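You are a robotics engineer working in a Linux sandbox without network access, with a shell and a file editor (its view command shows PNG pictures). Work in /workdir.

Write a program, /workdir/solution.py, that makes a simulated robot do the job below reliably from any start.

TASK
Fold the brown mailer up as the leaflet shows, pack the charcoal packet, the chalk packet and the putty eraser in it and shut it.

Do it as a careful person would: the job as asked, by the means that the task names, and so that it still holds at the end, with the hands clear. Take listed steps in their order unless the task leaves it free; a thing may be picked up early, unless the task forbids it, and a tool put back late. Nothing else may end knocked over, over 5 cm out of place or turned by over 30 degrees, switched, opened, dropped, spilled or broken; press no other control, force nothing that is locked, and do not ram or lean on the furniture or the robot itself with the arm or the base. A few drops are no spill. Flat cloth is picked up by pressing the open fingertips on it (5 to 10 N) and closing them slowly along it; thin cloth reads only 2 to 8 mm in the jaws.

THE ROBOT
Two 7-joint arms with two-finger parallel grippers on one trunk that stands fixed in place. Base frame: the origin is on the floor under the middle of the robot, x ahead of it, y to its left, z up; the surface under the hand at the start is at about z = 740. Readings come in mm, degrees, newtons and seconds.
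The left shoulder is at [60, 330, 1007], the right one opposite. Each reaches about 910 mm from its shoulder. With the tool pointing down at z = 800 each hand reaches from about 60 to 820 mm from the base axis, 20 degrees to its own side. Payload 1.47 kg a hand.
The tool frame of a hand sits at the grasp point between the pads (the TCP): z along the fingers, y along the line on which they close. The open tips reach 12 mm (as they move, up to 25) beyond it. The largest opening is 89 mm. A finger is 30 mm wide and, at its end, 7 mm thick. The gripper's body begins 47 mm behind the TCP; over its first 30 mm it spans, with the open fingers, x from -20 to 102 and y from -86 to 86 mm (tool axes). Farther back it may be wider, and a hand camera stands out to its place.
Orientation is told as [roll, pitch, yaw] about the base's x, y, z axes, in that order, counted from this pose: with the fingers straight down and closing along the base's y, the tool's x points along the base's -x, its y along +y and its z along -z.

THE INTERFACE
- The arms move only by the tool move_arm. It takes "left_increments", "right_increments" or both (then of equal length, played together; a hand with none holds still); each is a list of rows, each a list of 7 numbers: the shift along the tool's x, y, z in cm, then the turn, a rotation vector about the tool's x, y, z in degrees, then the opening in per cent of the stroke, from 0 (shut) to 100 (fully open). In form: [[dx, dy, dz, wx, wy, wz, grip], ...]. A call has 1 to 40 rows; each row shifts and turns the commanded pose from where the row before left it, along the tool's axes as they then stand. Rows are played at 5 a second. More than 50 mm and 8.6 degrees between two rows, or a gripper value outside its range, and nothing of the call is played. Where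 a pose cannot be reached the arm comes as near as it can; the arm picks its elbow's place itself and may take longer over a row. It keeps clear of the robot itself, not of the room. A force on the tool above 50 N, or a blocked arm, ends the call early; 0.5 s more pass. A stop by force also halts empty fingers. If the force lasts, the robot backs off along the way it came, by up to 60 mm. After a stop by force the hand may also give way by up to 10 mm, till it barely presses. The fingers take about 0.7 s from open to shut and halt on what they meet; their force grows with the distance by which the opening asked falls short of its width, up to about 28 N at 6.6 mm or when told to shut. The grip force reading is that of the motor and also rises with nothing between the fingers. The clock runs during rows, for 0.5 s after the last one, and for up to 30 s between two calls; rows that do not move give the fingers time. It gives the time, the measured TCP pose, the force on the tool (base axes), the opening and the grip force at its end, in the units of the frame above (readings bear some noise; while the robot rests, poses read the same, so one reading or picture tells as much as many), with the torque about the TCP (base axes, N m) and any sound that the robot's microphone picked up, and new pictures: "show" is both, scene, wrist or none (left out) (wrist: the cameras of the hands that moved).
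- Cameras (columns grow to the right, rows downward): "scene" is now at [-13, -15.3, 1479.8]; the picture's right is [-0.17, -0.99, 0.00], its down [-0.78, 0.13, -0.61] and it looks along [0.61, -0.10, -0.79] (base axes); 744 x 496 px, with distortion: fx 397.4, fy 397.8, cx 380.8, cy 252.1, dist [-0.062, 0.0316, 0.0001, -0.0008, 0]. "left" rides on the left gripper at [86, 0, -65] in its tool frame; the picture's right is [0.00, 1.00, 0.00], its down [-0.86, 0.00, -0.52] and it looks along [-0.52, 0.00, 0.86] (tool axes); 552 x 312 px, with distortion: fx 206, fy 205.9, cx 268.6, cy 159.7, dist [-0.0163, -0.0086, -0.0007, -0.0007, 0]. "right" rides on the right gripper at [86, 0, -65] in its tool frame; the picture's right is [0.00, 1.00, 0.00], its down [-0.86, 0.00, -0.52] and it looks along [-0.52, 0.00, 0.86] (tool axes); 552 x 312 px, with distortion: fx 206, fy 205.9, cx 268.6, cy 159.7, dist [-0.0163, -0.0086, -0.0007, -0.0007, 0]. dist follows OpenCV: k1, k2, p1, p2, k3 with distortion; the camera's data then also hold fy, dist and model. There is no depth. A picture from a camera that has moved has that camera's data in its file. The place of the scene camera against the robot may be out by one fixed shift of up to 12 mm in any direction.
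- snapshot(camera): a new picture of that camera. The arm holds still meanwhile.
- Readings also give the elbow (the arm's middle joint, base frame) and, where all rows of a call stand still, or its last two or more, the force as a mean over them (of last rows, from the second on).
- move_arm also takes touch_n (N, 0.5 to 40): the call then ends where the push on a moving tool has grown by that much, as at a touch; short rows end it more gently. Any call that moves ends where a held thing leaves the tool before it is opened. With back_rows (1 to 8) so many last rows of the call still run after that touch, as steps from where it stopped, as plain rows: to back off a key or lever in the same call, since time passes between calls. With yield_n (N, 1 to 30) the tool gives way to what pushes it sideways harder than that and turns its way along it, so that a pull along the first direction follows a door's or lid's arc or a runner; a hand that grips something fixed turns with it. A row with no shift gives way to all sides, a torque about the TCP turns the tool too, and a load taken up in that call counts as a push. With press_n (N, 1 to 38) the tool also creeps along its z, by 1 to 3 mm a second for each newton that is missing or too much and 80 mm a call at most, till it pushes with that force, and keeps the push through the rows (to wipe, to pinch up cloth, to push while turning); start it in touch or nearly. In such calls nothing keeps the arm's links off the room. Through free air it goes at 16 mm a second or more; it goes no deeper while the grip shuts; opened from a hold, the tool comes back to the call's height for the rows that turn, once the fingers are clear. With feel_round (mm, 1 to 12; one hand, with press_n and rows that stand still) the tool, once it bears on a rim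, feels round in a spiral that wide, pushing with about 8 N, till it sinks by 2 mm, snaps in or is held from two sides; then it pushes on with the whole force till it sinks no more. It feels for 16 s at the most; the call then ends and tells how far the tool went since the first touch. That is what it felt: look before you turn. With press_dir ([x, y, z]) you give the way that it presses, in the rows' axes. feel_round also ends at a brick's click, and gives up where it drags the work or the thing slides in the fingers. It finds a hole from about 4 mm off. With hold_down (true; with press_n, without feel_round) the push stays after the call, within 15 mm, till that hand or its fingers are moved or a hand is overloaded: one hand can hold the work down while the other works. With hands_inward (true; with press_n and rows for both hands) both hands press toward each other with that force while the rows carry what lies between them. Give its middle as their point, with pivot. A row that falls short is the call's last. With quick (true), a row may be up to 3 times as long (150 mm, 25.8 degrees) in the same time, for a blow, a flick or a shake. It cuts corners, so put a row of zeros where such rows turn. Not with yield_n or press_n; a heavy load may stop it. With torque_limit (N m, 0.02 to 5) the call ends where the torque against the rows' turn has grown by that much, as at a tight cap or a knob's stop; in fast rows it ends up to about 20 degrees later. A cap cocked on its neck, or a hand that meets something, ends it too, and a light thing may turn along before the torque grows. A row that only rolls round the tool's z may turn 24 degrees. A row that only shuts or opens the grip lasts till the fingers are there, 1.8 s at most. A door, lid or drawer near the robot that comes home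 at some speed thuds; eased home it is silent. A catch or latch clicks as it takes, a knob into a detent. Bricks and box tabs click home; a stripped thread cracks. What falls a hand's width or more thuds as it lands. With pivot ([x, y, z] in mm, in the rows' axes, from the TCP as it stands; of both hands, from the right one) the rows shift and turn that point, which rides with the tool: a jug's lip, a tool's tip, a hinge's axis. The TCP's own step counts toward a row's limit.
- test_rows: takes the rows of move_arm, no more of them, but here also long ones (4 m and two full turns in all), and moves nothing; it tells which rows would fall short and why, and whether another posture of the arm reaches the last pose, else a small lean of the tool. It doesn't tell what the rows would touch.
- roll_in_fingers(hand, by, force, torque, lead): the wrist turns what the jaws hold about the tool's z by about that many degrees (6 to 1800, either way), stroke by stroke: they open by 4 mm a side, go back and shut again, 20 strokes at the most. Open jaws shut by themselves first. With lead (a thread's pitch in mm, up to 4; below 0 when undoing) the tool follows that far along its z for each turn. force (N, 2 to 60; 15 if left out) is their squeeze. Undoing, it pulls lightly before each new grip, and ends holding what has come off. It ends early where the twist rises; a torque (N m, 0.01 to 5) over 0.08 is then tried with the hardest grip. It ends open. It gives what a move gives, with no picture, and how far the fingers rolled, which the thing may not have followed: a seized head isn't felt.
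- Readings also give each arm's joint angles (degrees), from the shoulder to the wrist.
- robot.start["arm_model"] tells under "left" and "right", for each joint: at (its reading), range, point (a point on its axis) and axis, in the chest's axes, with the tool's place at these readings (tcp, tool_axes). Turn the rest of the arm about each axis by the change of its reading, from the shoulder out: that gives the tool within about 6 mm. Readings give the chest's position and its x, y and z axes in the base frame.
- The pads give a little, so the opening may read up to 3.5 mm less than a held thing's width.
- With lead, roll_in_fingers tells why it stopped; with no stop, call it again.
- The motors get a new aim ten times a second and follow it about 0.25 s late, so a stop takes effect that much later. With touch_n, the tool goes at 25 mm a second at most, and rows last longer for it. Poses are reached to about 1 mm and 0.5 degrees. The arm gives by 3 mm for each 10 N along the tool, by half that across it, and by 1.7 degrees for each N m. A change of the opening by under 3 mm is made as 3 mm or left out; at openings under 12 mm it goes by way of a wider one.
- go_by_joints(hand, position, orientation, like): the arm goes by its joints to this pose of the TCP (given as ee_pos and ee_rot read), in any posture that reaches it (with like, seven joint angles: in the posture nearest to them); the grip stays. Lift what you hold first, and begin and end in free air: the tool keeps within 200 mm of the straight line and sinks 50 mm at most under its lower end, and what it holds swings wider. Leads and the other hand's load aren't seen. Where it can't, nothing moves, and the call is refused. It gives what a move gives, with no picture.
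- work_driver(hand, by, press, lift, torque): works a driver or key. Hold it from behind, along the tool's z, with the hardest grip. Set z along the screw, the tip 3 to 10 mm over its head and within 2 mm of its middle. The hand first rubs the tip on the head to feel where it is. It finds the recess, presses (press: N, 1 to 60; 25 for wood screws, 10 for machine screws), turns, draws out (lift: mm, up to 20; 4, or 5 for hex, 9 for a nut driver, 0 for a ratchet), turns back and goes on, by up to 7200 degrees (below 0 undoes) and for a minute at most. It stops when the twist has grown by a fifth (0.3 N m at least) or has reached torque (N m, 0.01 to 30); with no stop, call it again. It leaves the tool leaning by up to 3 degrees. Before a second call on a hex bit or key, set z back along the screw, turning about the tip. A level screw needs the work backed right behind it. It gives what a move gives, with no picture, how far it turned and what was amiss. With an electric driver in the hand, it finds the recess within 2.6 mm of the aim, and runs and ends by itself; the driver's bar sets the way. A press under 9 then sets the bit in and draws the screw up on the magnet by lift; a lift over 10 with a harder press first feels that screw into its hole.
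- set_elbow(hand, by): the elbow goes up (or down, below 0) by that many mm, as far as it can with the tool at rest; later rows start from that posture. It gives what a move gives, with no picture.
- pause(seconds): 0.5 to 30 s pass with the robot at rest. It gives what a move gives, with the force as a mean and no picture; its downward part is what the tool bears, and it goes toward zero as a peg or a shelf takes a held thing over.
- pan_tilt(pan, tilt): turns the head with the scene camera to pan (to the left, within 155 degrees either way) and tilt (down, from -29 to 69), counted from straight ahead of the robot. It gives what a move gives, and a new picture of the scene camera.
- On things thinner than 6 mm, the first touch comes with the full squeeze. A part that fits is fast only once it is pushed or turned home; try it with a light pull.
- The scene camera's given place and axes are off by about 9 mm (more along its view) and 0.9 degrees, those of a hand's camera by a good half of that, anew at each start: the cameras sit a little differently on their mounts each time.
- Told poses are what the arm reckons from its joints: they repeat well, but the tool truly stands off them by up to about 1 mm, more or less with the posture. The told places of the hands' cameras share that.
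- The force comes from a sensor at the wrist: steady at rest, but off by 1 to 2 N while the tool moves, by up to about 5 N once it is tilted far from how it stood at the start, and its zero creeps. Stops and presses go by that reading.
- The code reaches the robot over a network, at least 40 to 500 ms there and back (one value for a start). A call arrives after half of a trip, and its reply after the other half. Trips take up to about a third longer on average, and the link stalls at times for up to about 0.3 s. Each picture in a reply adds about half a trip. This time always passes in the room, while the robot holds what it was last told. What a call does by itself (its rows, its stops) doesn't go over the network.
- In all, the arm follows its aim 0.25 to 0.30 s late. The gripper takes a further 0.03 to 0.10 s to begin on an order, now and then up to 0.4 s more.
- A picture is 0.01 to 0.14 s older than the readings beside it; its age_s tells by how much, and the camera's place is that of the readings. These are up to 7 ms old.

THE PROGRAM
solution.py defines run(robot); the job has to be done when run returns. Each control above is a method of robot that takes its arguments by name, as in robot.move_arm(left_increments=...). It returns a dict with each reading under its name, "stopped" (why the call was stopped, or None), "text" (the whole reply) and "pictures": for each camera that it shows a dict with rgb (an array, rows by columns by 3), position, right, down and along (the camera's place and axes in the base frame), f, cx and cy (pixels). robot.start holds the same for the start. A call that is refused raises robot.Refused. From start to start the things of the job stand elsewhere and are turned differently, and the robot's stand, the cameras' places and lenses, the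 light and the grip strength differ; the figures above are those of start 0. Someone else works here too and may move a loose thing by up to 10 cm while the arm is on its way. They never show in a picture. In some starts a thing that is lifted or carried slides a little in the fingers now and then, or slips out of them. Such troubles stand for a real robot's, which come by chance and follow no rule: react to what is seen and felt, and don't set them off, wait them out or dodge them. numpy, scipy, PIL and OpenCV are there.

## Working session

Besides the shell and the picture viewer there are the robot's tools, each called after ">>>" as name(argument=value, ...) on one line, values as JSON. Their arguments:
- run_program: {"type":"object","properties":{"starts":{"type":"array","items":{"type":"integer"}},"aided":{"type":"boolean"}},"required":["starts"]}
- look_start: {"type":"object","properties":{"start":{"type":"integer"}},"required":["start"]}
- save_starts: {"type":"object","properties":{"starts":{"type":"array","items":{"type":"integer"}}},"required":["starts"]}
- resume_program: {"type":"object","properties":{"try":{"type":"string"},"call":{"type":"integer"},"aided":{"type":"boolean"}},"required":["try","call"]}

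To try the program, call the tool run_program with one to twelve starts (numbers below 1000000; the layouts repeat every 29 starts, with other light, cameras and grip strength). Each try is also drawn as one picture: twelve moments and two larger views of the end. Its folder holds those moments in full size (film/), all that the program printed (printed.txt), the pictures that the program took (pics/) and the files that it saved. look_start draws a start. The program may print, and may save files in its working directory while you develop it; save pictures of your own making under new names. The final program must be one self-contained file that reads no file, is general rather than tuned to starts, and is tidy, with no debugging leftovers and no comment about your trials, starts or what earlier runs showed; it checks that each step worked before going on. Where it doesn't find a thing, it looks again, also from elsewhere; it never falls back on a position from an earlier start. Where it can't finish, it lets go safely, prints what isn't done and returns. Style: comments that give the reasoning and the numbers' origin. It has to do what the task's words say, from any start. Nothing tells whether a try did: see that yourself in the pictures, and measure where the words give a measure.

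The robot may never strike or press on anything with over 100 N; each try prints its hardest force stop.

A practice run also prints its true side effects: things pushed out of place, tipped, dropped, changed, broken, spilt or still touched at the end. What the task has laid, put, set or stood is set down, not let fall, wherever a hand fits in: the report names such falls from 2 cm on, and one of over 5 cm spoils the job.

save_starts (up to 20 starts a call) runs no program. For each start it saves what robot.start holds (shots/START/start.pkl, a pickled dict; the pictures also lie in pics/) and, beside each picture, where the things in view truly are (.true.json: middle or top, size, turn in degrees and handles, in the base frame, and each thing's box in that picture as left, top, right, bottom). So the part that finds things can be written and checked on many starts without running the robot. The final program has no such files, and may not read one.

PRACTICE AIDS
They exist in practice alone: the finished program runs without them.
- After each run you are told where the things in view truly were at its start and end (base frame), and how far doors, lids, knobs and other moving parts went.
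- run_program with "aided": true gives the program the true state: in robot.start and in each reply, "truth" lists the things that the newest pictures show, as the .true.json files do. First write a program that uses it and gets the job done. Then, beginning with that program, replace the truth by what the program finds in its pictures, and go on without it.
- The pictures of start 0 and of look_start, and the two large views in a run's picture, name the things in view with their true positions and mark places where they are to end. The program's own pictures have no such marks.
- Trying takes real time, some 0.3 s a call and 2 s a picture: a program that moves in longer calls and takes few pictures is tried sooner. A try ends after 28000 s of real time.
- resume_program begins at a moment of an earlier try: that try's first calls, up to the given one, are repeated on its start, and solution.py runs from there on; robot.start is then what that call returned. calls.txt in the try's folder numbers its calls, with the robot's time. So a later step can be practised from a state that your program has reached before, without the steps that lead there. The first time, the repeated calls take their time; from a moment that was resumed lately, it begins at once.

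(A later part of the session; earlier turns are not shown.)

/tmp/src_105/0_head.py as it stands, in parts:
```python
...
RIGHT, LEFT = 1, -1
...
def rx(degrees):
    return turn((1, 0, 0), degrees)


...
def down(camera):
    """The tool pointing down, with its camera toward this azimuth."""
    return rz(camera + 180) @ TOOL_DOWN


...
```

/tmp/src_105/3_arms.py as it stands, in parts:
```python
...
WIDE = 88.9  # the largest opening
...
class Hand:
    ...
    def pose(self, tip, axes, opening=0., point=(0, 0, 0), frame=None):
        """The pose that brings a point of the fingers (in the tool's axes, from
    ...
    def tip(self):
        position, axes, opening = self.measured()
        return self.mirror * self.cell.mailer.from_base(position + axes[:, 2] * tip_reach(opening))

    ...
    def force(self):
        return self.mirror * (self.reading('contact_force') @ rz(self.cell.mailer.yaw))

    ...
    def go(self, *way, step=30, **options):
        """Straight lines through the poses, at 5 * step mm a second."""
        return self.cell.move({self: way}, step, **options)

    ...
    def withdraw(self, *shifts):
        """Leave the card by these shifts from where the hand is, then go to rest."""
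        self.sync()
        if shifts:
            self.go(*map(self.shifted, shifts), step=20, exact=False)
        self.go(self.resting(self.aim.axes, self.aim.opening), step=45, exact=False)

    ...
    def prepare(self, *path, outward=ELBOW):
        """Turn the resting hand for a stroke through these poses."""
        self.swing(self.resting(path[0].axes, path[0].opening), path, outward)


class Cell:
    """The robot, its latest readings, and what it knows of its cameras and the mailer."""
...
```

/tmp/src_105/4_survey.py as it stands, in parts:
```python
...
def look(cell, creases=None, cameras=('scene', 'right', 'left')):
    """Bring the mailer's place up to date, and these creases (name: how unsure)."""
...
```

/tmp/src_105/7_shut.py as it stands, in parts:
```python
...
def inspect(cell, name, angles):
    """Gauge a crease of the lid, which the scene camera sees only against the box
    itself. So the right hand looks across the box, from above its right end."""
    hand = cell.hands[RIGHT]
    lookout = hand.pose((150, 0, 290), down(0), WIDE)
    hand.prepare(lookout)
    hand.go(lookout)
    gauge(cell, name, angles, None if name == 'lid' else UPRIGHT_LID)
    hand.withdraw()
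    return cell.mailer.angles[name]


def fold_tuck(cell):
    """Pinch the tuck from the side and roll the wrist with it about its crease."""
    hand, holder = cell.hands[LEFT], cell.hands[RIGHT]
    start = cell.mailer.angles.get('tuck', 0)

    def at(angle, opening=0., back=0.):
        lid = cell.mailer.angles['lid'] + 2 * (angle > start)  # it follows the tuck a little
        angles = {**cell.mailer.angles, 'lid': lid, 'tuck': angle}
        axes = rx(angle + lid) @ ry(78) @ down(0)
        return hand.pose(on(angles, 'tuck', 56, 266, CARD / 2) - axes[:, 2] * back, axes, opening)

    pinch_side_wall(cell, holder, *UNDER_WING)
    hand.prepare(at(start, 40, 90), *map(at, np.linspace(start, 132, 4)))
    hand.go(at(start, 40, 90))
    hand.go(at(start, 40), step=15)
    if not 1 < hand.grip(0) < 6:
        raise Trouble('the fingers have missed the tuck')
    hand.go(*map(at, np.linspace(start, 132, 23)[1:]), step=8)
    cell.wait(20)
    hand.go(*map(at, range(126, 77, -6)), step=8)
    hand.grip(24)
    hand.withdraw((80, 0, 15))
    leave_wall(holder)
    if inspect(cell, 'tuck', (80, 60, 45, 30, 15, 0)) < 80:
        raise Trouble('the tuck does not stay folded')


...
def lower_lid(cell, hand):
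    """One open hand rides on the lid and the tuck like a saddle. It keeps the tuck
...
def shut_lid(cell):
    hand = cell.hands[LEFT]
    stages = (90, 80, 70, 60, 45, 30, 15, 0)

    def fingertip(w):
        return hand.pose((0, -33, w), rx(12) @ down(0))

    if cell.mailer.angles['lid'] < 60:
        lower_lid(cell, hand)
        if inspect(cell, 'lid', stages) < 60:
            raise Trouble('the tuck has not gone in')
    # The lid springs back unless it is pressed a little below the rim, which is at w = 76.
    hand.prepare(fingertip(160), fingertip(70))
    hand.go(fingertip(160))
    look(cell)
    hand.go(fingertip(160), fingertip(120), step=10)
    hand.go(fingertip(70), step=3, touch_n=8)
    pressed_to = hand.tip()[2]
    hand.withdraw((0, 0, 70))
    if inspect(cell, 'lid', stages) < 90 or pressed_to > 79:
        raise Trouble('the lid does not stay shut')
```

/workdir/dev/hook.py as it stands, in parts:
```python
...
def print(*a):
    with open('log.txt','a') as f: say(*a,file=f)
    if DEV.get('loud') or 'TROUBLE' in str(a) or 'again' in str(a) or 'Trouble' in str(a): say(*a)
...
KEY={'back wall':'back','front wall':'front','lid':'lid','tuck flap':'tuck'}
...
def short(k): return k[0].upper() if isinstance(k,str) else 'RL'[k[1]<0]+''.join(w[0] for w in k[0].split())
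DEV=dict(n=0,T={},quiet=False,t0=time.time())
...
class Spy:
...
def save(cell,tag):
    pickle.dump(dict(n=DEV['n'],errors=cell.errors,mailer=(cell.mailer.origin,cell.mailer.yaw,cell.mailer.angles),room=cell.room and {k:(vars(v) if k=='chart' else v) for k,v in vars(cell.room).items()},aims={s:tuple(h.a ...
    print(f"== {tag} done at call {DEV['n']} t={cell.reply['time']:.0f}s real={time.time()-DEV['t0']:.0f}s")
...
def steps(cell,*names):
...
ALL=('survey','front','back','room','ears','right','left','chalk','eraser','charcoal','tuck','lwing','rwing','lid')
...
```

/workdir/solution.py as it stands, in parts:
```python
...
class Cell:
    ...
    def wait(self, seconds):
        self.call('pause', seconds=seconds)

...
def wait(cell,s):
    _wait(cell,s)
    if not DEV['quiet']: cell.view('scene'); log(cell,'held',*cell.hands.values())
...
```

```bash
cd /workdir && python3 - <<'E'
p='/workdir/src/7_shut.py'; s=open(p).read()
s=s.replace('''    itself. So the right hand looks across the box, from above its right end."""
    hand = cell.hands[RIGHT]
    lookout = hand.pose((150, 0, 290), down(0), WIDE)
''','''    itself. So the right hand looks across the box, from above its right end.
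    A lid that stands ajar shows only from behind, where its edge hides some of the table."""
    hand = cell.hands[RIGHT]
    lookout = hand.pose((100, 100, 250) if name == 'lid' else (150, 0, 290), down(0), WIDE)
''')
open(p,'w').write(s)
E
./b.sh <<'E'
def run(robot):
    DEV['aided']=True
    cell=Cell(Spy(robot)); steps(cell,*ALL[:-1]); hand=cell.hands[LEFT]
    stages = (90, 80, 70, 60, 45, 30, 15, 0)
    def tell(tag):
        A={}
        for cam in('scene','right','left'): A.update({KEY[k]:t['now'] for t in cell.robot.snapshot(camera=cam)['truth'] for k in[t['name'].replace('brown mailer ','')] if k in KEY})
        print('LID',tag,hand.tip(),hand.force(),' '.join(f'{short(k)}{A.get(k)}' for k in('lid','tuck','back','front',('wing',1),('wing',-1))))
        return A.get('lid',0)
    def fingertip(w): return hand.pose((0,-33,w),rx(12)@down(0))
    lower_lid(cell,hand); inspect(cell,'lid',stages); save(cell,'lowered')
    hand.prepare(fingertip(160),fingertip(70)); hand.go(fingertip(160)); look(cell)
    hand.go(fingertip(160),fingertip(120),step=10); tell('start')
    for w in (84,79,77,76,75,74,73,72,71,70,68,66):
        hand.go(fingertip(w),fingertip(w),step=3); tell(f'w{w}')
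        hand.go(fingertip(110),step=10)
        if tell('  up')>88: break
    hand.go(fingertip(70),step=3,touch_n=8); print('LID touch',cell.reply['stopped'],hand.tip(),hand.force())
    for w in (72,70,68,66,64):
        hand.go(fingertip(w),fingertip(w),fingertip(w),step=3); tell(f'w{w}')
    hand.withdraw((0,0,70)); inspect(cell,'lid',stages); tell('end')
E
```

```text
(no output)
```

>>> run_program(starts=[1078,1108,1353], aided=true)

```text
start 1078: the program ran to its end; ended at 1226 s after 626 calls; force stops 0; side effects: none; picture: runs/107_start1078/film.png
truly, at the start (base frame, mm): brown mailer middle [346.0, 113.0, 741.0], turned -64.0 degrees; charcoal packet middle [468.0, -338.0, 757.0], turned -164.0 degrees; brown mailer inside top [350.0, 115.0, 743.0], turned -64.0 degrees; chalk packet middle [450.0, -254.0, 757.0], turned -168.0 degrees; putty eraser middle [432.0, -174.0, 757.0], turned -171.0 degrees; goods board middle [451.0, -258.0, 750.0], turned -168.0 degrees; brown mailer back wall middle [425.0, 152.0, 741.0], turned to -0.0 degrees (shut 90.0, open 0.0); brown mailer right outer wall middle [404.0, -3.0, 741.0], turned to -0.0 degrees (shut 90.0, open 0.0); brown mailer right back ear middle [474.0, 50.0, 741.0], turned to 0.0 degrees (shut 90.0, open 0.0); brown mailer front wall middle [267.0, 75.0, 741.0], turned to -0.0 degrees (shut 90.0, open 0.0); brown mailer right inner wall middle [438.0, -74.0, 741.0], turned to 0.0 degrees (shut 90.0, open 0.0); brown mailer right front ear middle [318.0, -26.0, 741.0], turned to -0.0 degrees (shut 90.0, open 0.0); brown mailer right wall top middle [421.0, -39.0, 741.0], turned to 0.0 degrees (shut 90.0, open 0.0); brown mailer left back ear middle [374.0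, 253.0, 741.0], turned to 0.0 degrees (shut 90.0, open 0.0); brown mailer lid middle [503.0, 190.0, 741.0], turned to -0.0 degrees (shut 90.0, open 0.0); brown mailer left outer wall middle [289.0, 230.0, 741.0], turned to -0.0 degrees (shut 90.0, open 0.0)
truly, at the end (base frame, mm): brown mailer right wall top middle [432.0, 47.0, 815.0], turned to 88.8 degrees (shut 90.0, open 0.0); brown mailer left wall top middle [436.0, 227.0, 814.0], turned to 92.5 degrees (shut 90.0, open 0.0); brown mailer right outer wall middle [432.0, 43.0, 778.0], turned to 89.6 degrees (shut 90.0, open 0.0); brown mailer left outer wall middle [436.0, 230.0, 778.0], turned to 89.6 degrees (shut 90.0, open 0.0); brown mailer left inner wall middle [436.0, 223.0, 779.0], turned to 86.9 degrees (shut 90.0, open 0.0); goods board middle [451.0, -258.0, 750.0], turned -168.0 degrees; brown mailer lid middle [434.0, 137.0, 813.0], turned to 91.1 degrees (shut 90.0, open 0.0); brown mailer front wall middle [382.0, 138.0, 778.0], turned to 89.3 degrees (shut 90.0, open 0.0); brown mailer back wall middle [485.0, 136.0, 778.0], turned to 91.0 degrees (shut 90.0, open 0.0)
truly, parts that move: brown mailer back wall turns from 90 (shut) to 0 (open) degrees: -0 at the start, -0 to 91.1 on the way, 91 at the end; brown mailer right outer wall turns from 90 (shut) to 0 (open) degrees: -0 at the start, -0 to 90.3 on the way, 89.6 at the end; brown mailer right back ear turns from 90 (shut) to 0 (open) degrees: 0 at the start, -1.4 to 136.1 on the way, 89.5 at the end; brown mailer front wall turns from 90 (shut) to 0 (open) degrees: -0 at the start, -0 to 134.4 on the way, 89.3 at the end; brown mailer right inner wall turns from 90 (shut) to 0 (open) degrees: 0 at the start, 0 to 109.4 on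 the way, 90.6 at the end; brown mailer right front ear turns from 90 (shut) to 0 (open) degrees: -0 at the start, -0.4 to 148.9 on the way, 89.5 at the end; brown mailer right wall top turns from 90 (shut) to 0 (open) degrees: 0 at the start, -0.4 to 98.7 on the way, 88.8 at the end; brown mailer left back ear turns from 90 (shut) to 0 (open) degrees: 0 at the start, -0.1 to 137.1 on the way, 89.5 at the end
The charcoal packet: it has moved. Trying again.
ALL DONE

start 1108: the program ran to its end; ended at 1046 s after 617 calls; force stops 0; side effects: none; picture: runs/107_start1108/film.png
truly, at the start (base frame, mm): brown mailer middle [393.0, 207.0, 741.0], turned -116.0 degrees; charcoal packet middle [521.0, -223.0, 757.0], turned -178.0 degrees; brown mailer inside top [396.0, 206.0, 743.0], turned -116.0 degrees; chalk packet middle [523.0, -137.0, 757.0], turned 178.0 degrees; putty eraser middle [525.0, -55.0, 757.0], turned 175.0 degrees; goods board middle [523.0, -141.0, 750.0], turned 179.0 degrees; brown mailer back wall middle [472.0, 168.0, 741.0], turned to -0.0 degrees (shut 90.0, open 0.0); brown mailer left back ear middle [520.0, 270.0, 741.0], turned to 0.0 degrees (shut 90.0, open 0.0); brown mailer right lid wing middle [500.0, 33.0, 741.0], turned to 0.0 degrees (shut 90.0, open 0.0); brown mailer left outer wall middle [450.0, 324.0, 741.0], turned to -0.0 degrees (shut 90.0, open 0.0); brown mailer lid middle [549.0, 130.0, 741.0], turned to -0.0 degrees (shut 90.0, open 0.0); brown mailer left lid wing middle [596.0, 228.0, 741.0], turned to 0.0 degrees (shut 90.0, open 0.0); brown mailer left wall top middle [468.0, 360.0, 741.0], turned to 0.0 degrees (shut 90.0, open 0.0); brown mailer front wall middle [314.0,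 246.0, 741.0], turned to -0.0 degrees (shut 90.0, open 0.0); brown mailer left front ear middle [365.0, 347.0, 741.0], turned to -0.0 degrees (shut 90.0, open 0.0); brown mailer right back ear middle [420.0, 68.0, 741.0], turned to 0.0 degrees (shut 90.0, open 0.0)
truly, at the end (base frame, mm): brown mailer right wall top middle [430.0, 157.0, 815.0], turned to 88.5 degrees (shut 90.0, open 0.0); brown mailer left wall top middle [427.0, 337.0, 814.0], turned to 91.9 degrees (shut 90.0, open 0.0); brown mailer right outer wall middle [430.0, 154.0, 778.0], turned to 89.6 degrees (shut 90.0, open 0.0); brown mailer right lid wing middle [432.0, 167.0, 786.0], turned to 94.6 degrees (shut 90.0, open 0.0); brown mailer left outer wall middle [427.0, 341.0, 778.0], turned to 89.6 degrees (shut 90.0, open 0.0); brown mailer left inner wall middle [427.0, 333.0, 779.0], turned to 87.5 degrees (shut 90.0, open 0.0); brown mailer lid middle [429.0, 247.0, 813.0], turned to 91.2 degrees (shut 90.0, open 0.0); goods board middle [523.0, -140.0, 750.0], turned 179.0 degrees; brown mailer front wall middle [377.0, 246.0, 778.0], turned to 89.3 degrees (shut 90.0, open 0.0); brown mailer back wall middle [479.0, 248.0, 778.0], turned to 91.0 degrees (shut 90.0, open 0.0)
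truly, parts that move: brown mailer back wall turns from 90 (shut) to 0 (open) degrees: -0 at the start, -0 to 91.1 on the way, 91 at the end; brown mailer left back ear turns from 90 (shut) to 0 (open) degrees: 0 at the start, -1.2 to 136.8 on the way, 89.5 at the end; brown mailer right lid wing turns from 90 (shut) to 0 (open) degrees: 0 at the start, 0 to 158.5 on the way, 94.6 at the end; brown mailer left outer wall turns from 90 (shut) to 0 (open) degrees: -0 at the start, -0 to 90.1 on the way, 89.6 at the end; brown mailer lid turns from 90 (shut) to 0 (open) degrees: -0 at the start, -2.5 to 91.5 on the way, 91.2 at the end; brown mailer left lid wing turns from 90 (shut) to 0 (open) degrees: 0 at the start, -6.2 to 158.8 on the way, 94.8 at the end; brown mailer left wall top turns from 90 (shut) to 0 (open) degrees: 0 at the start, 0 to 99.2 on the way, 91.9 at the end; brown mailer front wall turns from 90 (shut) to 0 (open) degrees: -0 at the start, -0 to 133.6 on the way, 89.3 at the end
ALL DONE

start 1353: the program ran to its end; ended at 982 s after 625 calls; force stops 0; side effects: none; picture: runs/107_start1353/film.png
truly, at the start (base frame, mm): brown mailer middle [357.0, 189.0, 741.0], turned -72.0 degrees; charcoal packet middle [483.0, -201.0, 757.0], turned 7.0 degrees; brown mailer inside top [361.0, 190.0, 743.0], turned -72.0 degrees; chalk packet middle [488.0, -287.0, 757.0], turned 3.0 degrees; putty eraser middle [493.0, -369.0, 757.0], turned 0.0 degrees; goods board middle [488.0, -283.0, 750.0], turned 3.0 degrees; brown mailer right outer wall middle [397.0, 65.0, 741.0], turned to -0.0 degrees (shut 90.0, open 0.0); brown mailer right front ear middle [309.0, 55.0, 741.0], turned to -0.0 degrees (shut 90.0,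 open 0.0); brown mailer front wall middle [274.0, 162.0, 741.0], turned to -0.0 degrees (shut 90.0, open 0.0); brown mailer right back ear middle [474.0, 108.0, 741.0], turned to 0.0 degrees (shut 90.0, open 0.0); brown mailer right wall top middle [409.0, 27.0, 741.0], turned to 0.0 degrees (shut 90.0, open 0.0); brown mailer back wall middle [441.0, 216.0, 741.0], turned to -0.0 degrees (shut 90.0, open 0.0); brown mailer right inner wall middle [421.0, -10.0, 741.0], turned to 0.0 degrees (shut 90.0, open 0.0); brown mailer right lid wing middle [556.0, 138.0, 741.0], turned to 0.0 degrees (shut 90.0, open 0.0); brown mailer lid middle [523.0, 242.0, 741.0], turned to -0.0 degrees (shut 90.0, open 0.0); brown mailer left front ear middle [241.0, 270.0, 741.0], turned to -0.0 degrees (shut 90.0, open 0.0)
truly, at the end (base frame, mm): brown mailer right wall top middle [407.0, 57.0, 815.0], turned to 88.8 degrees (shut 90.0, open 0.0); brown mailer left wall top middle [433.0, 235.0, 814.0], turned to 92.1 degrees (shut 90.0, open 0.0); brown mailer right outer wall middle [406.0, 54.0, 778.0], turned to 89.6 degrees (shut 90.0, open 0.0); brown mailer right lid wing middle [410.0, 67.0, 786.0], turned to 94.6 degrees (shut 90.0, open 0.0); brown mailer left outer wall middle [433.0, 239.0, 778.0], turned to 89.6 degrees (shut 90.0, open 0.0); brown mailer left inner wall middle [432.0, 232.0, 779.0], turned to 87.3 degrees (shut 90.0, open 0.0); brown mailer lid middle [420.0, 146.0, 813.0], turned to 91.1 degrees (shut 90.0, open 0.0); goods board middle [488.0, -283.0, 750.0], turned 3.0 degrees; brown mailer front wall middle [368.0, 154.0, 778.0], turned to 89.3 degrees (shut 90.0, open 0.0)
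truly, parts that move: brown mailer right outer wall turns from 90 (shut) to 0 (open) degrees: -0 at the start, -0 to 90.3 on the way, 89.6 at the end; brown mailer right front ear turns from 90 (shut) to 0 (open) degrees: -0 at the start, -0 to 147.1 on the way, 89.5 at the end; brown mailer front wall turns from 90 (shut) to 0 (open) degrees: -0 at the start, -0 to 133.8 on the way, 89.3 at the end; brown mailer right back ear turns from 90 (shut) to 0 (open) degrees: 0 at the start, -4.3 to 137.7 on the way, 89.5 at the end; brown mailer right wall top turns from 90 (shut) to 0 (open) degrees: 0 at the start, -0.3 to 99.2 on the way, 88.8 at the end; brown mailer back wall turns from 90 (shut) to 0 (open) degrees: -0 at the start, -0 to 91.1 on the way, 91 at the end; brown mailer right inner wall turns from 90 (shut) to 0 (open) degrees: 0 at the start, 0 to 109.3 on the way, 90.6 at the end; brown mailer right lid wing turns from 90 (shut) to 0 (open) degrees: 0 at the start, 0 to 158.5 on the way, 94.6 at the end
ALL DONE
```

```bash
cd /workdir && for r in runs/107_*; do echo "== $r"; grep -E "LID|gauge L=|TROUBLE" $r/log.txt | cut -c1-130; done
```

```text
== runs/107_start1078
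[557] gauge L=80 80:0/364/60 70:0/369/-33 60:-12/42/-160 | B91 F90 L74 T102 Ro90 Rt89 Rw97 Lo90 Lt93 Li87 Lw92 d[0.1 0.3] 0.2
LID start [  0.2 -34.5 119.2] [ 1.2 -0.5 -0.9] L74.5 T102.3 B91.0 F89.5 Rw96.7 Lw92.5
LID w84 [  0.4 -34.2  84.1] [ 1.1 -1.1  0.5] L84.3 T95.1 B91.0 F89.5 Rw96.7 Lw92.5
LID   up [  0.4 -34.1 109.9] [ 1.2 -0.6 -1.2] L77.7 T100.2 B91.0 F89.5 Rw96.7 Lw92.5
LID w79 [  0.7 -34.   78.8] [ 0.8 -0.9  0.4] L87.7 T91.9 B91.0 F89.3 Rw96.7 Lw92.5
LID   up [  0.4 -34.3 109.6] [ 1.1 -0.7 -1.2] L87.7 T91.9 B91.0 F89.3 Rw96.7 Lw92.5
LID w77 [  0.4 -33.7  76.8] [ 1.5 -0.6  0.7] L88.9 T90.8 B91.0 F89.3 Rw96.7 Lw92.5
LID   up [  1.3 -33.5 110.9] [ 1.  -0.7 -1.2] L88.9 T90.8 B91.0 F89.3 Rw96.7 Lw92.5
LID touch stopped in row 14 (left hand): the force on the tool changed by as much as was asked; the commanded pose now lies on the
LID w72 [  0.2 -33.7  72.9] [ 1.8 -1.3  2.4] L91.5 T88.1 B91.1 F89.3 Rw96.7 Lw92.4
LID w70 [  0.1 -33.6  72.6] [ 3.7 -3.4  7.7] L91.5 T88.1 B91.1 F89.3 RwNone Lw92.4
LID w68 [ -0.1 -33.8  72. ] [ 5.6 -5.7 13.6] L91.5 T88.1 B91.1 F89.3 RwNone Lw92.4
LID w66 [ -0.5 -33.3  71.9] [ 6.9 -7.2 19.1] L91.5 T88.1 B91.1 F89.3 RwNone Lw92.4
LID w64 [ -0.7 -32.8  72.1] [  7.6 -10.1  24.5] L91.5 T88.1 B91.1 F89.3 RwNone Lw92.4
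[622] gauge L=90 80:0/-281/0 70:0/-777/0 60:-11/-1072/0 | 
LID end [259.9 -46.  311.7] [ 1.2 -0.9 -0.8] L91.1 TNone B91.0 F89.3 Rw96.7 LwNone
== runs/107_start1108
[532] gauge L=70 80:0/409/57 70:-14/621/-9 60:-60/267/-146 | B91 F90 L73 T103 Ro90 Rt88 Rw95 Lo90 Lt92 Li88 Lw95 d[0.3 1. ] 0.2
LID start [ -0.2 -33.9 121.7] [0.3 0.1 0.5] L73.3 T103.0 B91.0 F89.5 Rw94.6 Lw94.8
LID w84 [ -0.5 -33.1  86.3] [ 0.1 -0.4  1.6] L82.8 T96.3 B91.0 F89.5 Rw94.6 Lw94.8
LID   up [ -0.3 -32.9 112.4] [ 0.4  0.4 -0.3] L76.4 T101.1 B91.0 F89.5 Rw94.6 Lw94.8
LID w79 [ -0.4 -33.3  80.8] [ 0.9 -0.1  2.2] L86.2 T93.3 B91.0 F89.4 Rw94.6 Lw94.8
LID   up [  0.2 -32.9 111.1] [0.1 0.1 0.4] L86.2 T93.3 B91.0 F89.4 Rw94.6 Lw94.8
LID w77 [ -0.3 -33.   79. ] [-0.1  0.2  2. ] L87.4 T92.3 B91.0 F89.4 Rw94.6 Lw94.8
LID   up [  0.5 -32.9 112.1] [-0.   0.1  0.1] L87.4 T92.3 B91.0 F89.4 Rw94.6 Lw94.8
LID w76 [ -0.4 -32.7  78.3] [-0.4  0.3  1.9] L87.9 T91.8 B91.0 F89.3 Rw94.6 Lw94.8
LID   up [  0.2 -33.  111.1] [0.3 0.  0.1] L87.9 T91.8 B91.0 F89.3 Rw94.6 Lw94.8
LID w75 [  0.  -32.5  76.3] [ 0.6 -0.1  2.1] L89.1 T90.6 B91.0 F89.3 Rw94.6 Lw94.8
LID   up [  0.3 -32.8 111.5] [ 0.3 -0.1  0.3] L89.1 T90.6 B91.0 F89.3 Rw94.6 Lw94.8
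LID touch None [ -0.4 -32.5  72.5] [0.9 1.2 3.4]
LID w72 [ -0.4 -32.7  72.8] [0.4 0.3 0.5] L91.5 T88.2 B91.0 F89.3 Rw94.6 Lw94.8
LID w70 [ -0.5 -32.6  72.4] [ 0.8 -1.3  4.2] L91.5 T88.1 B91.0 F89.3 Rw94.6 Lw94.8
LID w68 [ -0.5 -32.6  72.2] [ 1.9 -2.7  7.7] L91.5 T88.1 B91.1 F89.3 Rw94.6 Lw94.8
LID w66 [ -0.6 -32.5  72. ] [ 3.  -4.7 13. ] L91.5 T88.1 B91.1 F89.3 Rw94.6 Lw94.8
LID w64 [ -0.6 -32.3  71.8] [ 3.9 -7.1 18.6] L91.5 T88.1 B91.1 F89.3 Rw94.6 Lw94.8
[613] gauge L=90 80:0/-297/0 70:-16/-893/0 60:-60/-1302/0 | 
LID end [260.8 -36.7 313.6] [ 0.5 -0.4  0. ] L91.2 TNone B91.0 F89.3 Rw94.6 LwNone
== runs/107_start1353
[548] gauge L=70 80:0/289/38 70:-4/419/-9 60:-27/140/-157 | B91 F89 L73 T103 Ro90 Rt89 Ri91 Rw95 Lo90 Lt92 Li87 Lw95 d[-0.2  0.7] 
LID start [  0.8 -32.5 119.4] [-0.2 -0.2  0.3] L73.1 T103.1 B91.0 F89.4 Rw94.6 Lw94.7
LID w84 [  0.3 -32.6  84.5] [ 0.1 -0.2  2. ] L83.7 T95.5 B91.0 F89.4 Rw94.6 Lw94.7
LID   up [  0.7 -32.2 110.3] [-0.1 -0.1  0.5] L75.9 T101.3 B91.0 F89.4 Rw94.6 Lw94.7
LID w79 [ -0.  -32.7  79.6] [-0.5 -0.6  2.1] L87.0 T92.6 B91.0 F89.4 Rw94.6 Lw94.7
LID   up [  0.9 -32.1 110.5] [-0.1 -0.2  0.3] L87.0 T92.6 B91.0 F89.4 Rw94.6 Lw94.7
LID w77 [  0.5 -31.7  78.1] [0.7 0.3 2.2] L88.0 T91.6 B91.0 F89.3 Rw94.6 Lw94.7
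LID   up [  0.8 -32.  109.8] [-0.2 -0.1  0.5] L88.0 T91.6 B91.0 F89.3 Rw94.6 Lw94.7
LID w76 [  0.2 -32.2  76.6] [0.4 0.7 1.4] L89.1 T90.6 B91.0 F89.3 Rw94.6 Lw94.7
LID   up [  1.  -32.2 110. ] [-0.  -0.2  0.7] L89.1 T90.6 B91.0 F89.3 Rw94.6 Lw94.7
LID touch stopped in row 14 (left hand): the force on the tool changed by as much as was asked; the commanded pose now lies on the
LID w72 [ -0.1 -33.2  72.6] [0.1 1.3 3.1] L91.5 T88.1 B91.1 F89.3 Rw94.6 Lw94.7
LID w70 [ -0.1 -33.2  72.1] [ 2.2 -2.   9.1] L91.5 T88.1 B91.1 F89.3 Rw94.6 Lw94.7
LID w68 [ -0.3 -33.   72. ] [ 3.2 -3.2 12.2] L91.5 T88.1 B91.1 F89.3 Rw94.6 Lw94.7
LID w66 [ -0.4 -32.9  71.9] [ 4.9 -5.5 17.8] L91.5 T88.1 B91.1 F89.3 Rw94.6 Lw94.7
LID w64 [ -0.4 -32.9  71.8] [ 6.3 -7.8 23.3] L91.5 T88.1 B91.1 F89.3 Rw94.6 Lw94.7
[621] gauge L=90 80:0/-219/-9 70:-4/-602/-9 60:-23/-840/-9 | 
LID end [252.  -79.6 311.2] [-0.   0.   0.3] L91.1 TNone B91.0 F89.3 Rw94.6 LwNone
```

```bash
cd /workdir && python3 - <<'E'
p='/workdir/src/7_shut.py'; s=open(p).read()
s=s.replace('''    # The lid springs back unless it is pressed a little below the rim, which is at w = 76.
''','''    # The tuck holds the lid only over its last 5 degrees, so it is pressed a little below
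    # the rim, which is at w = 76. Held there for a while, its crease loses some of its spring.
''')
s=s.replace('''    pressed_to = hand.tip()[2]
''','''    cell.wait(20)
    pressed_to = hand.tip()[2]
''')
open(p,'w').write(s)
E
./b.sh final && awk 'length>115' solution.py | wc -l; tail -62 solution.py | head -28; cp solution.py /tmp/final_108.py; rm -rf /tmp/src_108; cp -r src /tmp/src_108; python3 -c "print([2030+l+29*i for i,l in enumerate((20,22,23,24,27,7,21,28,16,15,0,5))])"
```

```text
0

def shut_lid(cell):
    hand = cell.hands[LEFT]
    stages = (90, 80, 70, 60, 45, 30, 15, 0)

    def fingertip(w):
        return hand.pose((0, -33, w), rx(12) @ down(0))

    if cell.mailer.angles['lid'] < 60:
        lower_lid(cell, hand)
        if inspect(cell, 'lid', stages) < 60:
            raise Trouble('the tuck has not gone in')
    # The tuck holds the lid only over its last 5 degrees, so it is pressed a little below
    # the rim, which is at w = 76. Held there for a while, its crease loses some of its spring.
    hand.prepare(fingertip(160), fingertip(70))
    hand.go(fingertip(160))
    look(cell)
    hand.go(fingertip(160), fingertip(120), step=10)
    hand.go(fingertip(70), step=3, touch_n=8)
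    cell.wait(20)
    pressed_to = hand.tip()[2]
    hand.withdraw((0, 0, 70))
    if inspect(cell, 'lid', stages) < 90 or pressed_to > 79:
        raise Trouble('the lid does not stay shut')


# -------------------------------------------------------------------- the job

[2050, 2081, 2111, 2141, 2173, 2182, 2225, 2261, 2278, 2306, 2320, 2354]
```

```bash
cd /workdir && cmp solution.py /tmp/final_108.py && wc solution.py && python -c "import ast;ast.parse(open('solution.py').read())" && ls runs | tail -20
```

```text
 1799 10737 84706 solution.py
104_start616
104_start654
104_start7
104_start86
105_start1016
105_start1047
105_start1078
105_start1108
105_start1139
105_start1170
105_start1200
105_start1230
105_start1260
105_start1290
105_start1323
105_start1353
106_start1078
107_start1078
107_start1108
107_start1353
```

>>> run_program(starts=[2050,2081,2111,2141,2173,2182,2225,2261,2278,2306,2320,2354])

```text
start 2050: the program ran to its end; ended at 1032 s after 570 calls; force stops 0; side effects: none; picture: runs/108_start2050/film.png
truly, at the start (base frame, mm): brown mailer middle [491.0, 218.0, 741.0], turned -146.0 degrees; charcoal packet middle [632.0, -206.0, 757.0], turned -104.0 degrees; brown mailer inside top [493.0, 214.0, 743.0], turned -146.0 degrees; chalk packet middle [550.0, -180.0, 757.0], turned -108.0 degrees; putty eraser middle [472.0, -155.0, 757.0], turned -111.0 degrees; brown mailer front wall middle [442.0, 290.0, 741.0], turned to 0.0 degrees (shut 90.0, open 0.0); brown mailer right front ear middle [349.0, 227.0, 741.0], turned to -0.0 degrees (shut 90.0, open 0.0); brown mailer right outer wall middle [383.0, 145.0, 741.0], turned to -0.0 degrees (shut 90.0, open 0.0); brown mailer back wall middle [540.0, 144.0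, 741.0], turned to -0.0 degrees (shut 90.0, open 0.0); brown mailer left front ear middle [536.0, 352.0, 741.0], turned to -0.0 degrees (shut 90.0, open 0.0); brown mailer right back ear middle [446.0, 83.0, 741.0], turned to 0.0 degrees (shut 90.0, open 0.0); brown mailer right wall top middle [350.0, 123.0, 741.0], turned to 0.0 degrees (shut 90.0, open 0.0); brown mailer left outer wall middle [599.0, 290.0, 741.0], turned to -0.0 degrees (shut 90.0, open 0.0); brown mailer left back ear middle [633.0, 209.0, 741.0], turned to 0.0 degrees (shut 90.0, open 0.0); brown mailer right inner wall middle [318.0, 101.0, 741.0], turned to 0.0 degrees (shut 90.0, open 0.0); brown mailer left wall top middle [632.0, 312.0, 741.0], turned to 0.0 degrees (shut 90.0, open 0.0)
truly, at the end (base frame, mm): brown mailer middle [415.0, 173.0, 741.0], turned -85.0 degrees; brown mailer right wall top middle [423.0, 84.0, 815.0], turned to 88.5 degrees (shut 90.0, open 0.0); brown mailer left wall top middle [407.0, 263.0, 814.0], turned to 92.5 degrees (shut 90.0, open 0.0); brown mailer right outer wall middle [424.0, 80.0, 778.0], turned to 89.6 degrees (shut 90.0, open 0.0); brown mailer left outer wall middle [406.0, 267.0, 778.0], turned to 89.6 degrees (shut 90.0, open 0.0); brown mailer left inner wall middle [407.0, 259.0, 779.0], turned to 86.9 degrees (shut 90.0, open 0.0); brown mailer lid middle [415.0, 173.0, 812.0], turned to 91.5 degrees (shut 90.0, open 0.0); goods board middle [554.0, -181.0, 750.0], turned -108.0 degrees; brown mailer front wall middle [363.0, 169.0, 778.0], turned to 89.3 degrees (shut 90.0, open 0.0); brown mailer back wall middle [466.0, 178.0, 778.0], turned to 91.0 degrees (shut 90.0, open 0.0)
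truly, parts that move: brown mailer front wall turns from 90 (shut) to 0 (open) degrees: 0 at the start, 0 to 134.1 on the way, 89.3 at the end; brown mailer right front ear turns from 90 (shut) to 0 (open) degrees: -0 at the start, -0.1 to 143.8 on the way, 89.5 at the end; brown mailer right outer wall turns from 90 (shut) to 0 (open) degrees: -0 at the start, -0 to 90.3 on the way, 89.6 at the end; brown mailer back wall turns from 90 (shut) to 0 (open) degrees: -0 at the start, -0 to 91.1 on the way, 91 at the end; brown mailer left front ear turns from 90 (shut) to 0 (open) degrees: -0 at the start, -0.1 to 140.4 on the way, 89.5 at the end; brown mailer right back ear turns from 90 (shut) to 0 (open) degrees: 0 at the start, -3.7 to 135.4 on the way, 89.5 at the end; brown mailer right wall top turns from 90 (shut) to 0 (open) degrees: 0 at the start, -0.3 to 98.7 on the way, 88.5 at the end; brown mailer left outer wall turns from 90 (shut) to 0 (open) degrees: -0 at the start, -0 to 90.3 on the way, 89.6 at the end
The chalk packet: it has moved. Trying again.
The mailer is folded, packed and shut.

start 2081: the program ran to its end; ended at 1027 s after 530 calls; force stops 0; side effects: none; picture: runs/108_start2081/film.png
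truly, at the start (base frame, mm): brown mailer middle [462.0, 188.0, 741.0], turned -93.0 degrees; charcoal packet middle [611.0, -342.0, 757.0], turned -134.0 degrees; brown mailer inside top [466.0, 187.0, 743.0], turned -93.0 degrees; chalk packet middle [552.0, -279.0, 757.0], turned -137.0 degrees; putty eraser middle [497.0, -219.0, 757.0], turned -141.0 degrees; brown mailer back wall middle [550.0, 183.0, 741.0], turned to -0.0 degrees (shut 90.0, open 0.0); brown mailer left back ear middle [554.0, 296.0, 741.0], turned to 0.0 degrees (shut 90.0, open 0.0); brown mailer left outer wall middle [468.0, 317.0, 741.0], turned to -0.0 degrees (shut 90.0, open 0.0); brown mailer front wall middle [374.0, 192.0, 741.0], turned to -0.0 degrees (shut 90.0, open 0.0); brown mailer left front ear middle [381.0, 304.0, 741.0], turned to -0.0 degrees (shut 90.0, open 0.0); brown mailer left wall top middle [470.0, 357.0, 741.0], turned to 0.0 degrees (shut 90.0, open 0.0); brown mailer lid middle [636.0, 179.0, 741.0], turned to -0.0 degrees (shut 90.0, open 0.0); brown mailer right back ear middle [543.0, 71.0, 741.0], turned to 0.0 degrees (shut 90.0, open 0.0); brown mailer right outer wall middle [456.0, 58.0, 741.0], turned to -0.0 degrees (shut 90.0, open 0.0); brown mailer left lid wing middle [640.0, 288.0, 741.0], turned to 0.0 degrees (shut 90.0, open 0.0); brown mailer right front ear middle [370.0, 79.0, 741.0], turned to -0.0 degrees (shut 90.0, open 0.0)
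truly, at the end (base frame, mm): brown mailer middle [437.0, 119.0, 741.0], turned -92.0 degrees; brown mailer right wall top middle [434.0, 29.0, 815.0], turned to 87.7 degrees (shut 90.0, open 0.0); brown mailer left wall top middle [440.0, 209.0, 814.0], turned to 91.8 degrees (shut 90.0, open 0.0); brown mailer right outer wall middle [433.0, 25.0, 778.0], turned to 89.6 degrees (shut 90.0, open 0.0); brown mailer left outer wall middle [440.0, 212.0, 778.0], turned to 89.6 degrees (shut 90.0, open 0.0); brown mailer left inner wall middle [440.0, 205.0, 779.0], turned to 87.6 degrees (shut 90.0, open 0.0); brown mailer lid middle [437.0, 119.0, 812.0], turned to 91.5 degrees (shut 90.0, open 0.0); goods board middle [555.0, -282.0, 750.0], turned -137.0 degrees; brown mailer front wall middle [385.0, 121.0, 778.0], turned to 89.3 degrees (shut 90.0, open 0.0); brown mailer back wall middle [488.0, 117.0, 778.0], turned to 91.0 degrees (shut 90.0, open 0.0)
truly, parts that move: brown mailer back wall turns from 90 (shut) to 0 (open) degrees: -0 at the start, -0 to 91.1 on the way, 91 at the end; brown mailer left back ear turns from 90 (shut) to 0 (open) degrees: 0 at the start, -1.1 to 134.9 on the way, 89.5 at the end; brown mailer left outer wall turns from 90 (shut) to 0 (open) degrees: -0 at the start, -0 to 90.2 on the way, 89.6 at the end; brown mailer front wall turns from 90 (shut) to 0 (open) degrees: -0 at the start, -0 to 132.7 on the way, 89.3 at the end; brown mailer left front ear turns from 90 (shut) to 0 (open) degrees: -0 at the start, -0 to 139.9 on the way, 89.4 at the end; brown mailer left wall top turns from 90 (shut) to 0 (open) degrees: 0 at the start, -0.1 to 99.3 on the way, 91.8 at the end; brown mailer lid turns from 90 (shut) to 0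 (open) degrees: -0 at the start, -2.2 to 91.5 on the way, 91.5 at the end; brown mailer right back ear turns from 90 (shut) to 0 (open) degrees: 0 at the start, -4.7 to 138 on the way, 89.5 at the end
The mailer is folded, packed and shut.

start 2111: the program ran to its end; ended at 967 s after 546 calls; force stops 0; side effects: none; picture: runs/108_start2111/film.png
truly, at the start (base frame, mm): brown mailer middle [370.0, 294.0, 741.0], turned -114.0 degrees; charcoal packet middle [389.0, -241.0, 757.0], turned -175.0 degrees; brown mailer inside top [374.0, 292.0, 743.0], turned -114.0 degrees; chalk packet middle [386.0, -155.0, 757.0], turned -178.0 degrees; putty eraser middle [383.0, -73.0, 757.0], turned 179.0 degrees; goods board middle [386.0, -159.0, 750.0], turned -178.0 degrees; brown mailer back wall middle [450.0, 258.0, 741.0], turned to -0.0 degrees (shut 90.0, open 0.0); brown mailer right back ear middle [403.0, 156.0, 741.0], turned to 0.0 degrees (shut 90.0, open 0.0); brown mailer right lid wing middle [484.0, 124.0, 741.0], turned to 0.0 degrees (shut 90.0, open 0.0); brown mailer right outer wall middle [317.0, 176.0, 741.0], turned to -0.0 degrees (shut 90.0, open 0.0); brown mailer front wall middle [290.0, 330.0, 741.0], turned to -0.0 degrees (shut 90.0, open 0.0); brown mailer lid middle [529.0, 223.0, 741.0], turned to -0.0 degrees (shut 90.0, open 0.0); brown mailer right wall top middle [300.0, 139.0, 741.0], turned to 0.0 degrees (shut 90.0, open 0.0); brown mailer right front ear middle [245.0, 227.0, 741.0], turned to -0.0 degrees (shut 90.0, open 0.0); brown mailer left back ear middle [495.0, 361.0, 741.0], turned to 0.0 degrees (shut 90.0, open 0.0); brown mailer left outer wall middle [423.0, 413.0, 741.0],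 turned to -0.0 degrees (shut 90.0, open 0.0)
truly, at the end (base frame, mm): brown mailer right wall top middle [427.0, 147.0, 815.0], turned to 88.3 degrees (shut 90.0, open 0.0); brown mailer left wall top middle [427.0, 327.0, 814.0], turned to 91.8 degrees (shut 90.0, open 0.0); brown mailer right outer wall middle [427.0, 143.0, 778.0], turned to 89.6 degrees (shut 90.0, open 0.0); brown mailer right lid wing middle [429.0, 156.0, 786.0], turned to 92.9 degrees (shut 90.0, open 0.0); brown mailer left outer wall middle [427.0, 330.0, 778.0], turned to 89.6 degrees (shut 90.0, open 0.0); goods board middle [386.0, -159.0, 750.0], turned -178.0 degrees; brown mailer left inner wall middle [427.0, 323.0, 779.0], turned to 87.7 degrees (shut 90.0, open 0.0); brown mailer lid middle [427.0, 237.0, 812.0], turned to 91.3 degrees (shut 90.0, open 0.0); brown mailer front wall middle [375.0, 237.0, 778.0], turned to 89.3 degrees (shut 90.0, open 0.0); brown mailer back wall middle [478.0, 237.0, 778.0], turned to 91.0 degrees (shut 90.0, open 0.0)
truly, parts that move: brown mailer back wall turns from 90 (shut) to 0 (open) degrees: -0 at the start, -0 to 91.1 on the way, 91 at the end; brown mailer right back ear turns from 90 (shut) to 0 (open) degrees: 0 at the start, -3.7 to 136.8 on the way, 89.5 at the end; brown mailer right lid wing turns from 90 (shut) to 0 (open) degrees: 0 at the start, 0 to 156.5 on the way, 92.9 at the end; brown mailer right outer wall turns from 90 (shut) to 0 (open) degrees: -0 at the start, -0 to 90.3 on the way, 89.6 at the end; brown mailer front wall turns from 90 (shut) to 0 (open) degrees: -0 at the start, -0 to 133.8 on the way, 89.3 at the end; brown mailer lid turns from 90 (shut) to 0 (open) degrees: -0 at the start, -3.5 to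 91.5 on the way, 91.3 at the end; brown mailer right wall top turns from 90 (shut) to 0 (open) degrees: 0 at the start, -0.3 to 98.1 on the way, 88.3 at the end; brown mailer right front ear turns from 90 (shut) to 0 (open) degrees: -0 at the start, -0 to 151.2 on the way, 89.5 at the end
The chalk packet: it has moved. Trying again.
The mailer is folded, packed and shut.

start 2141: the program ran to its end; ended at 1184 s after 531 calls; force stops 0; side effects: none; picture: runs/108_start2141/film.png
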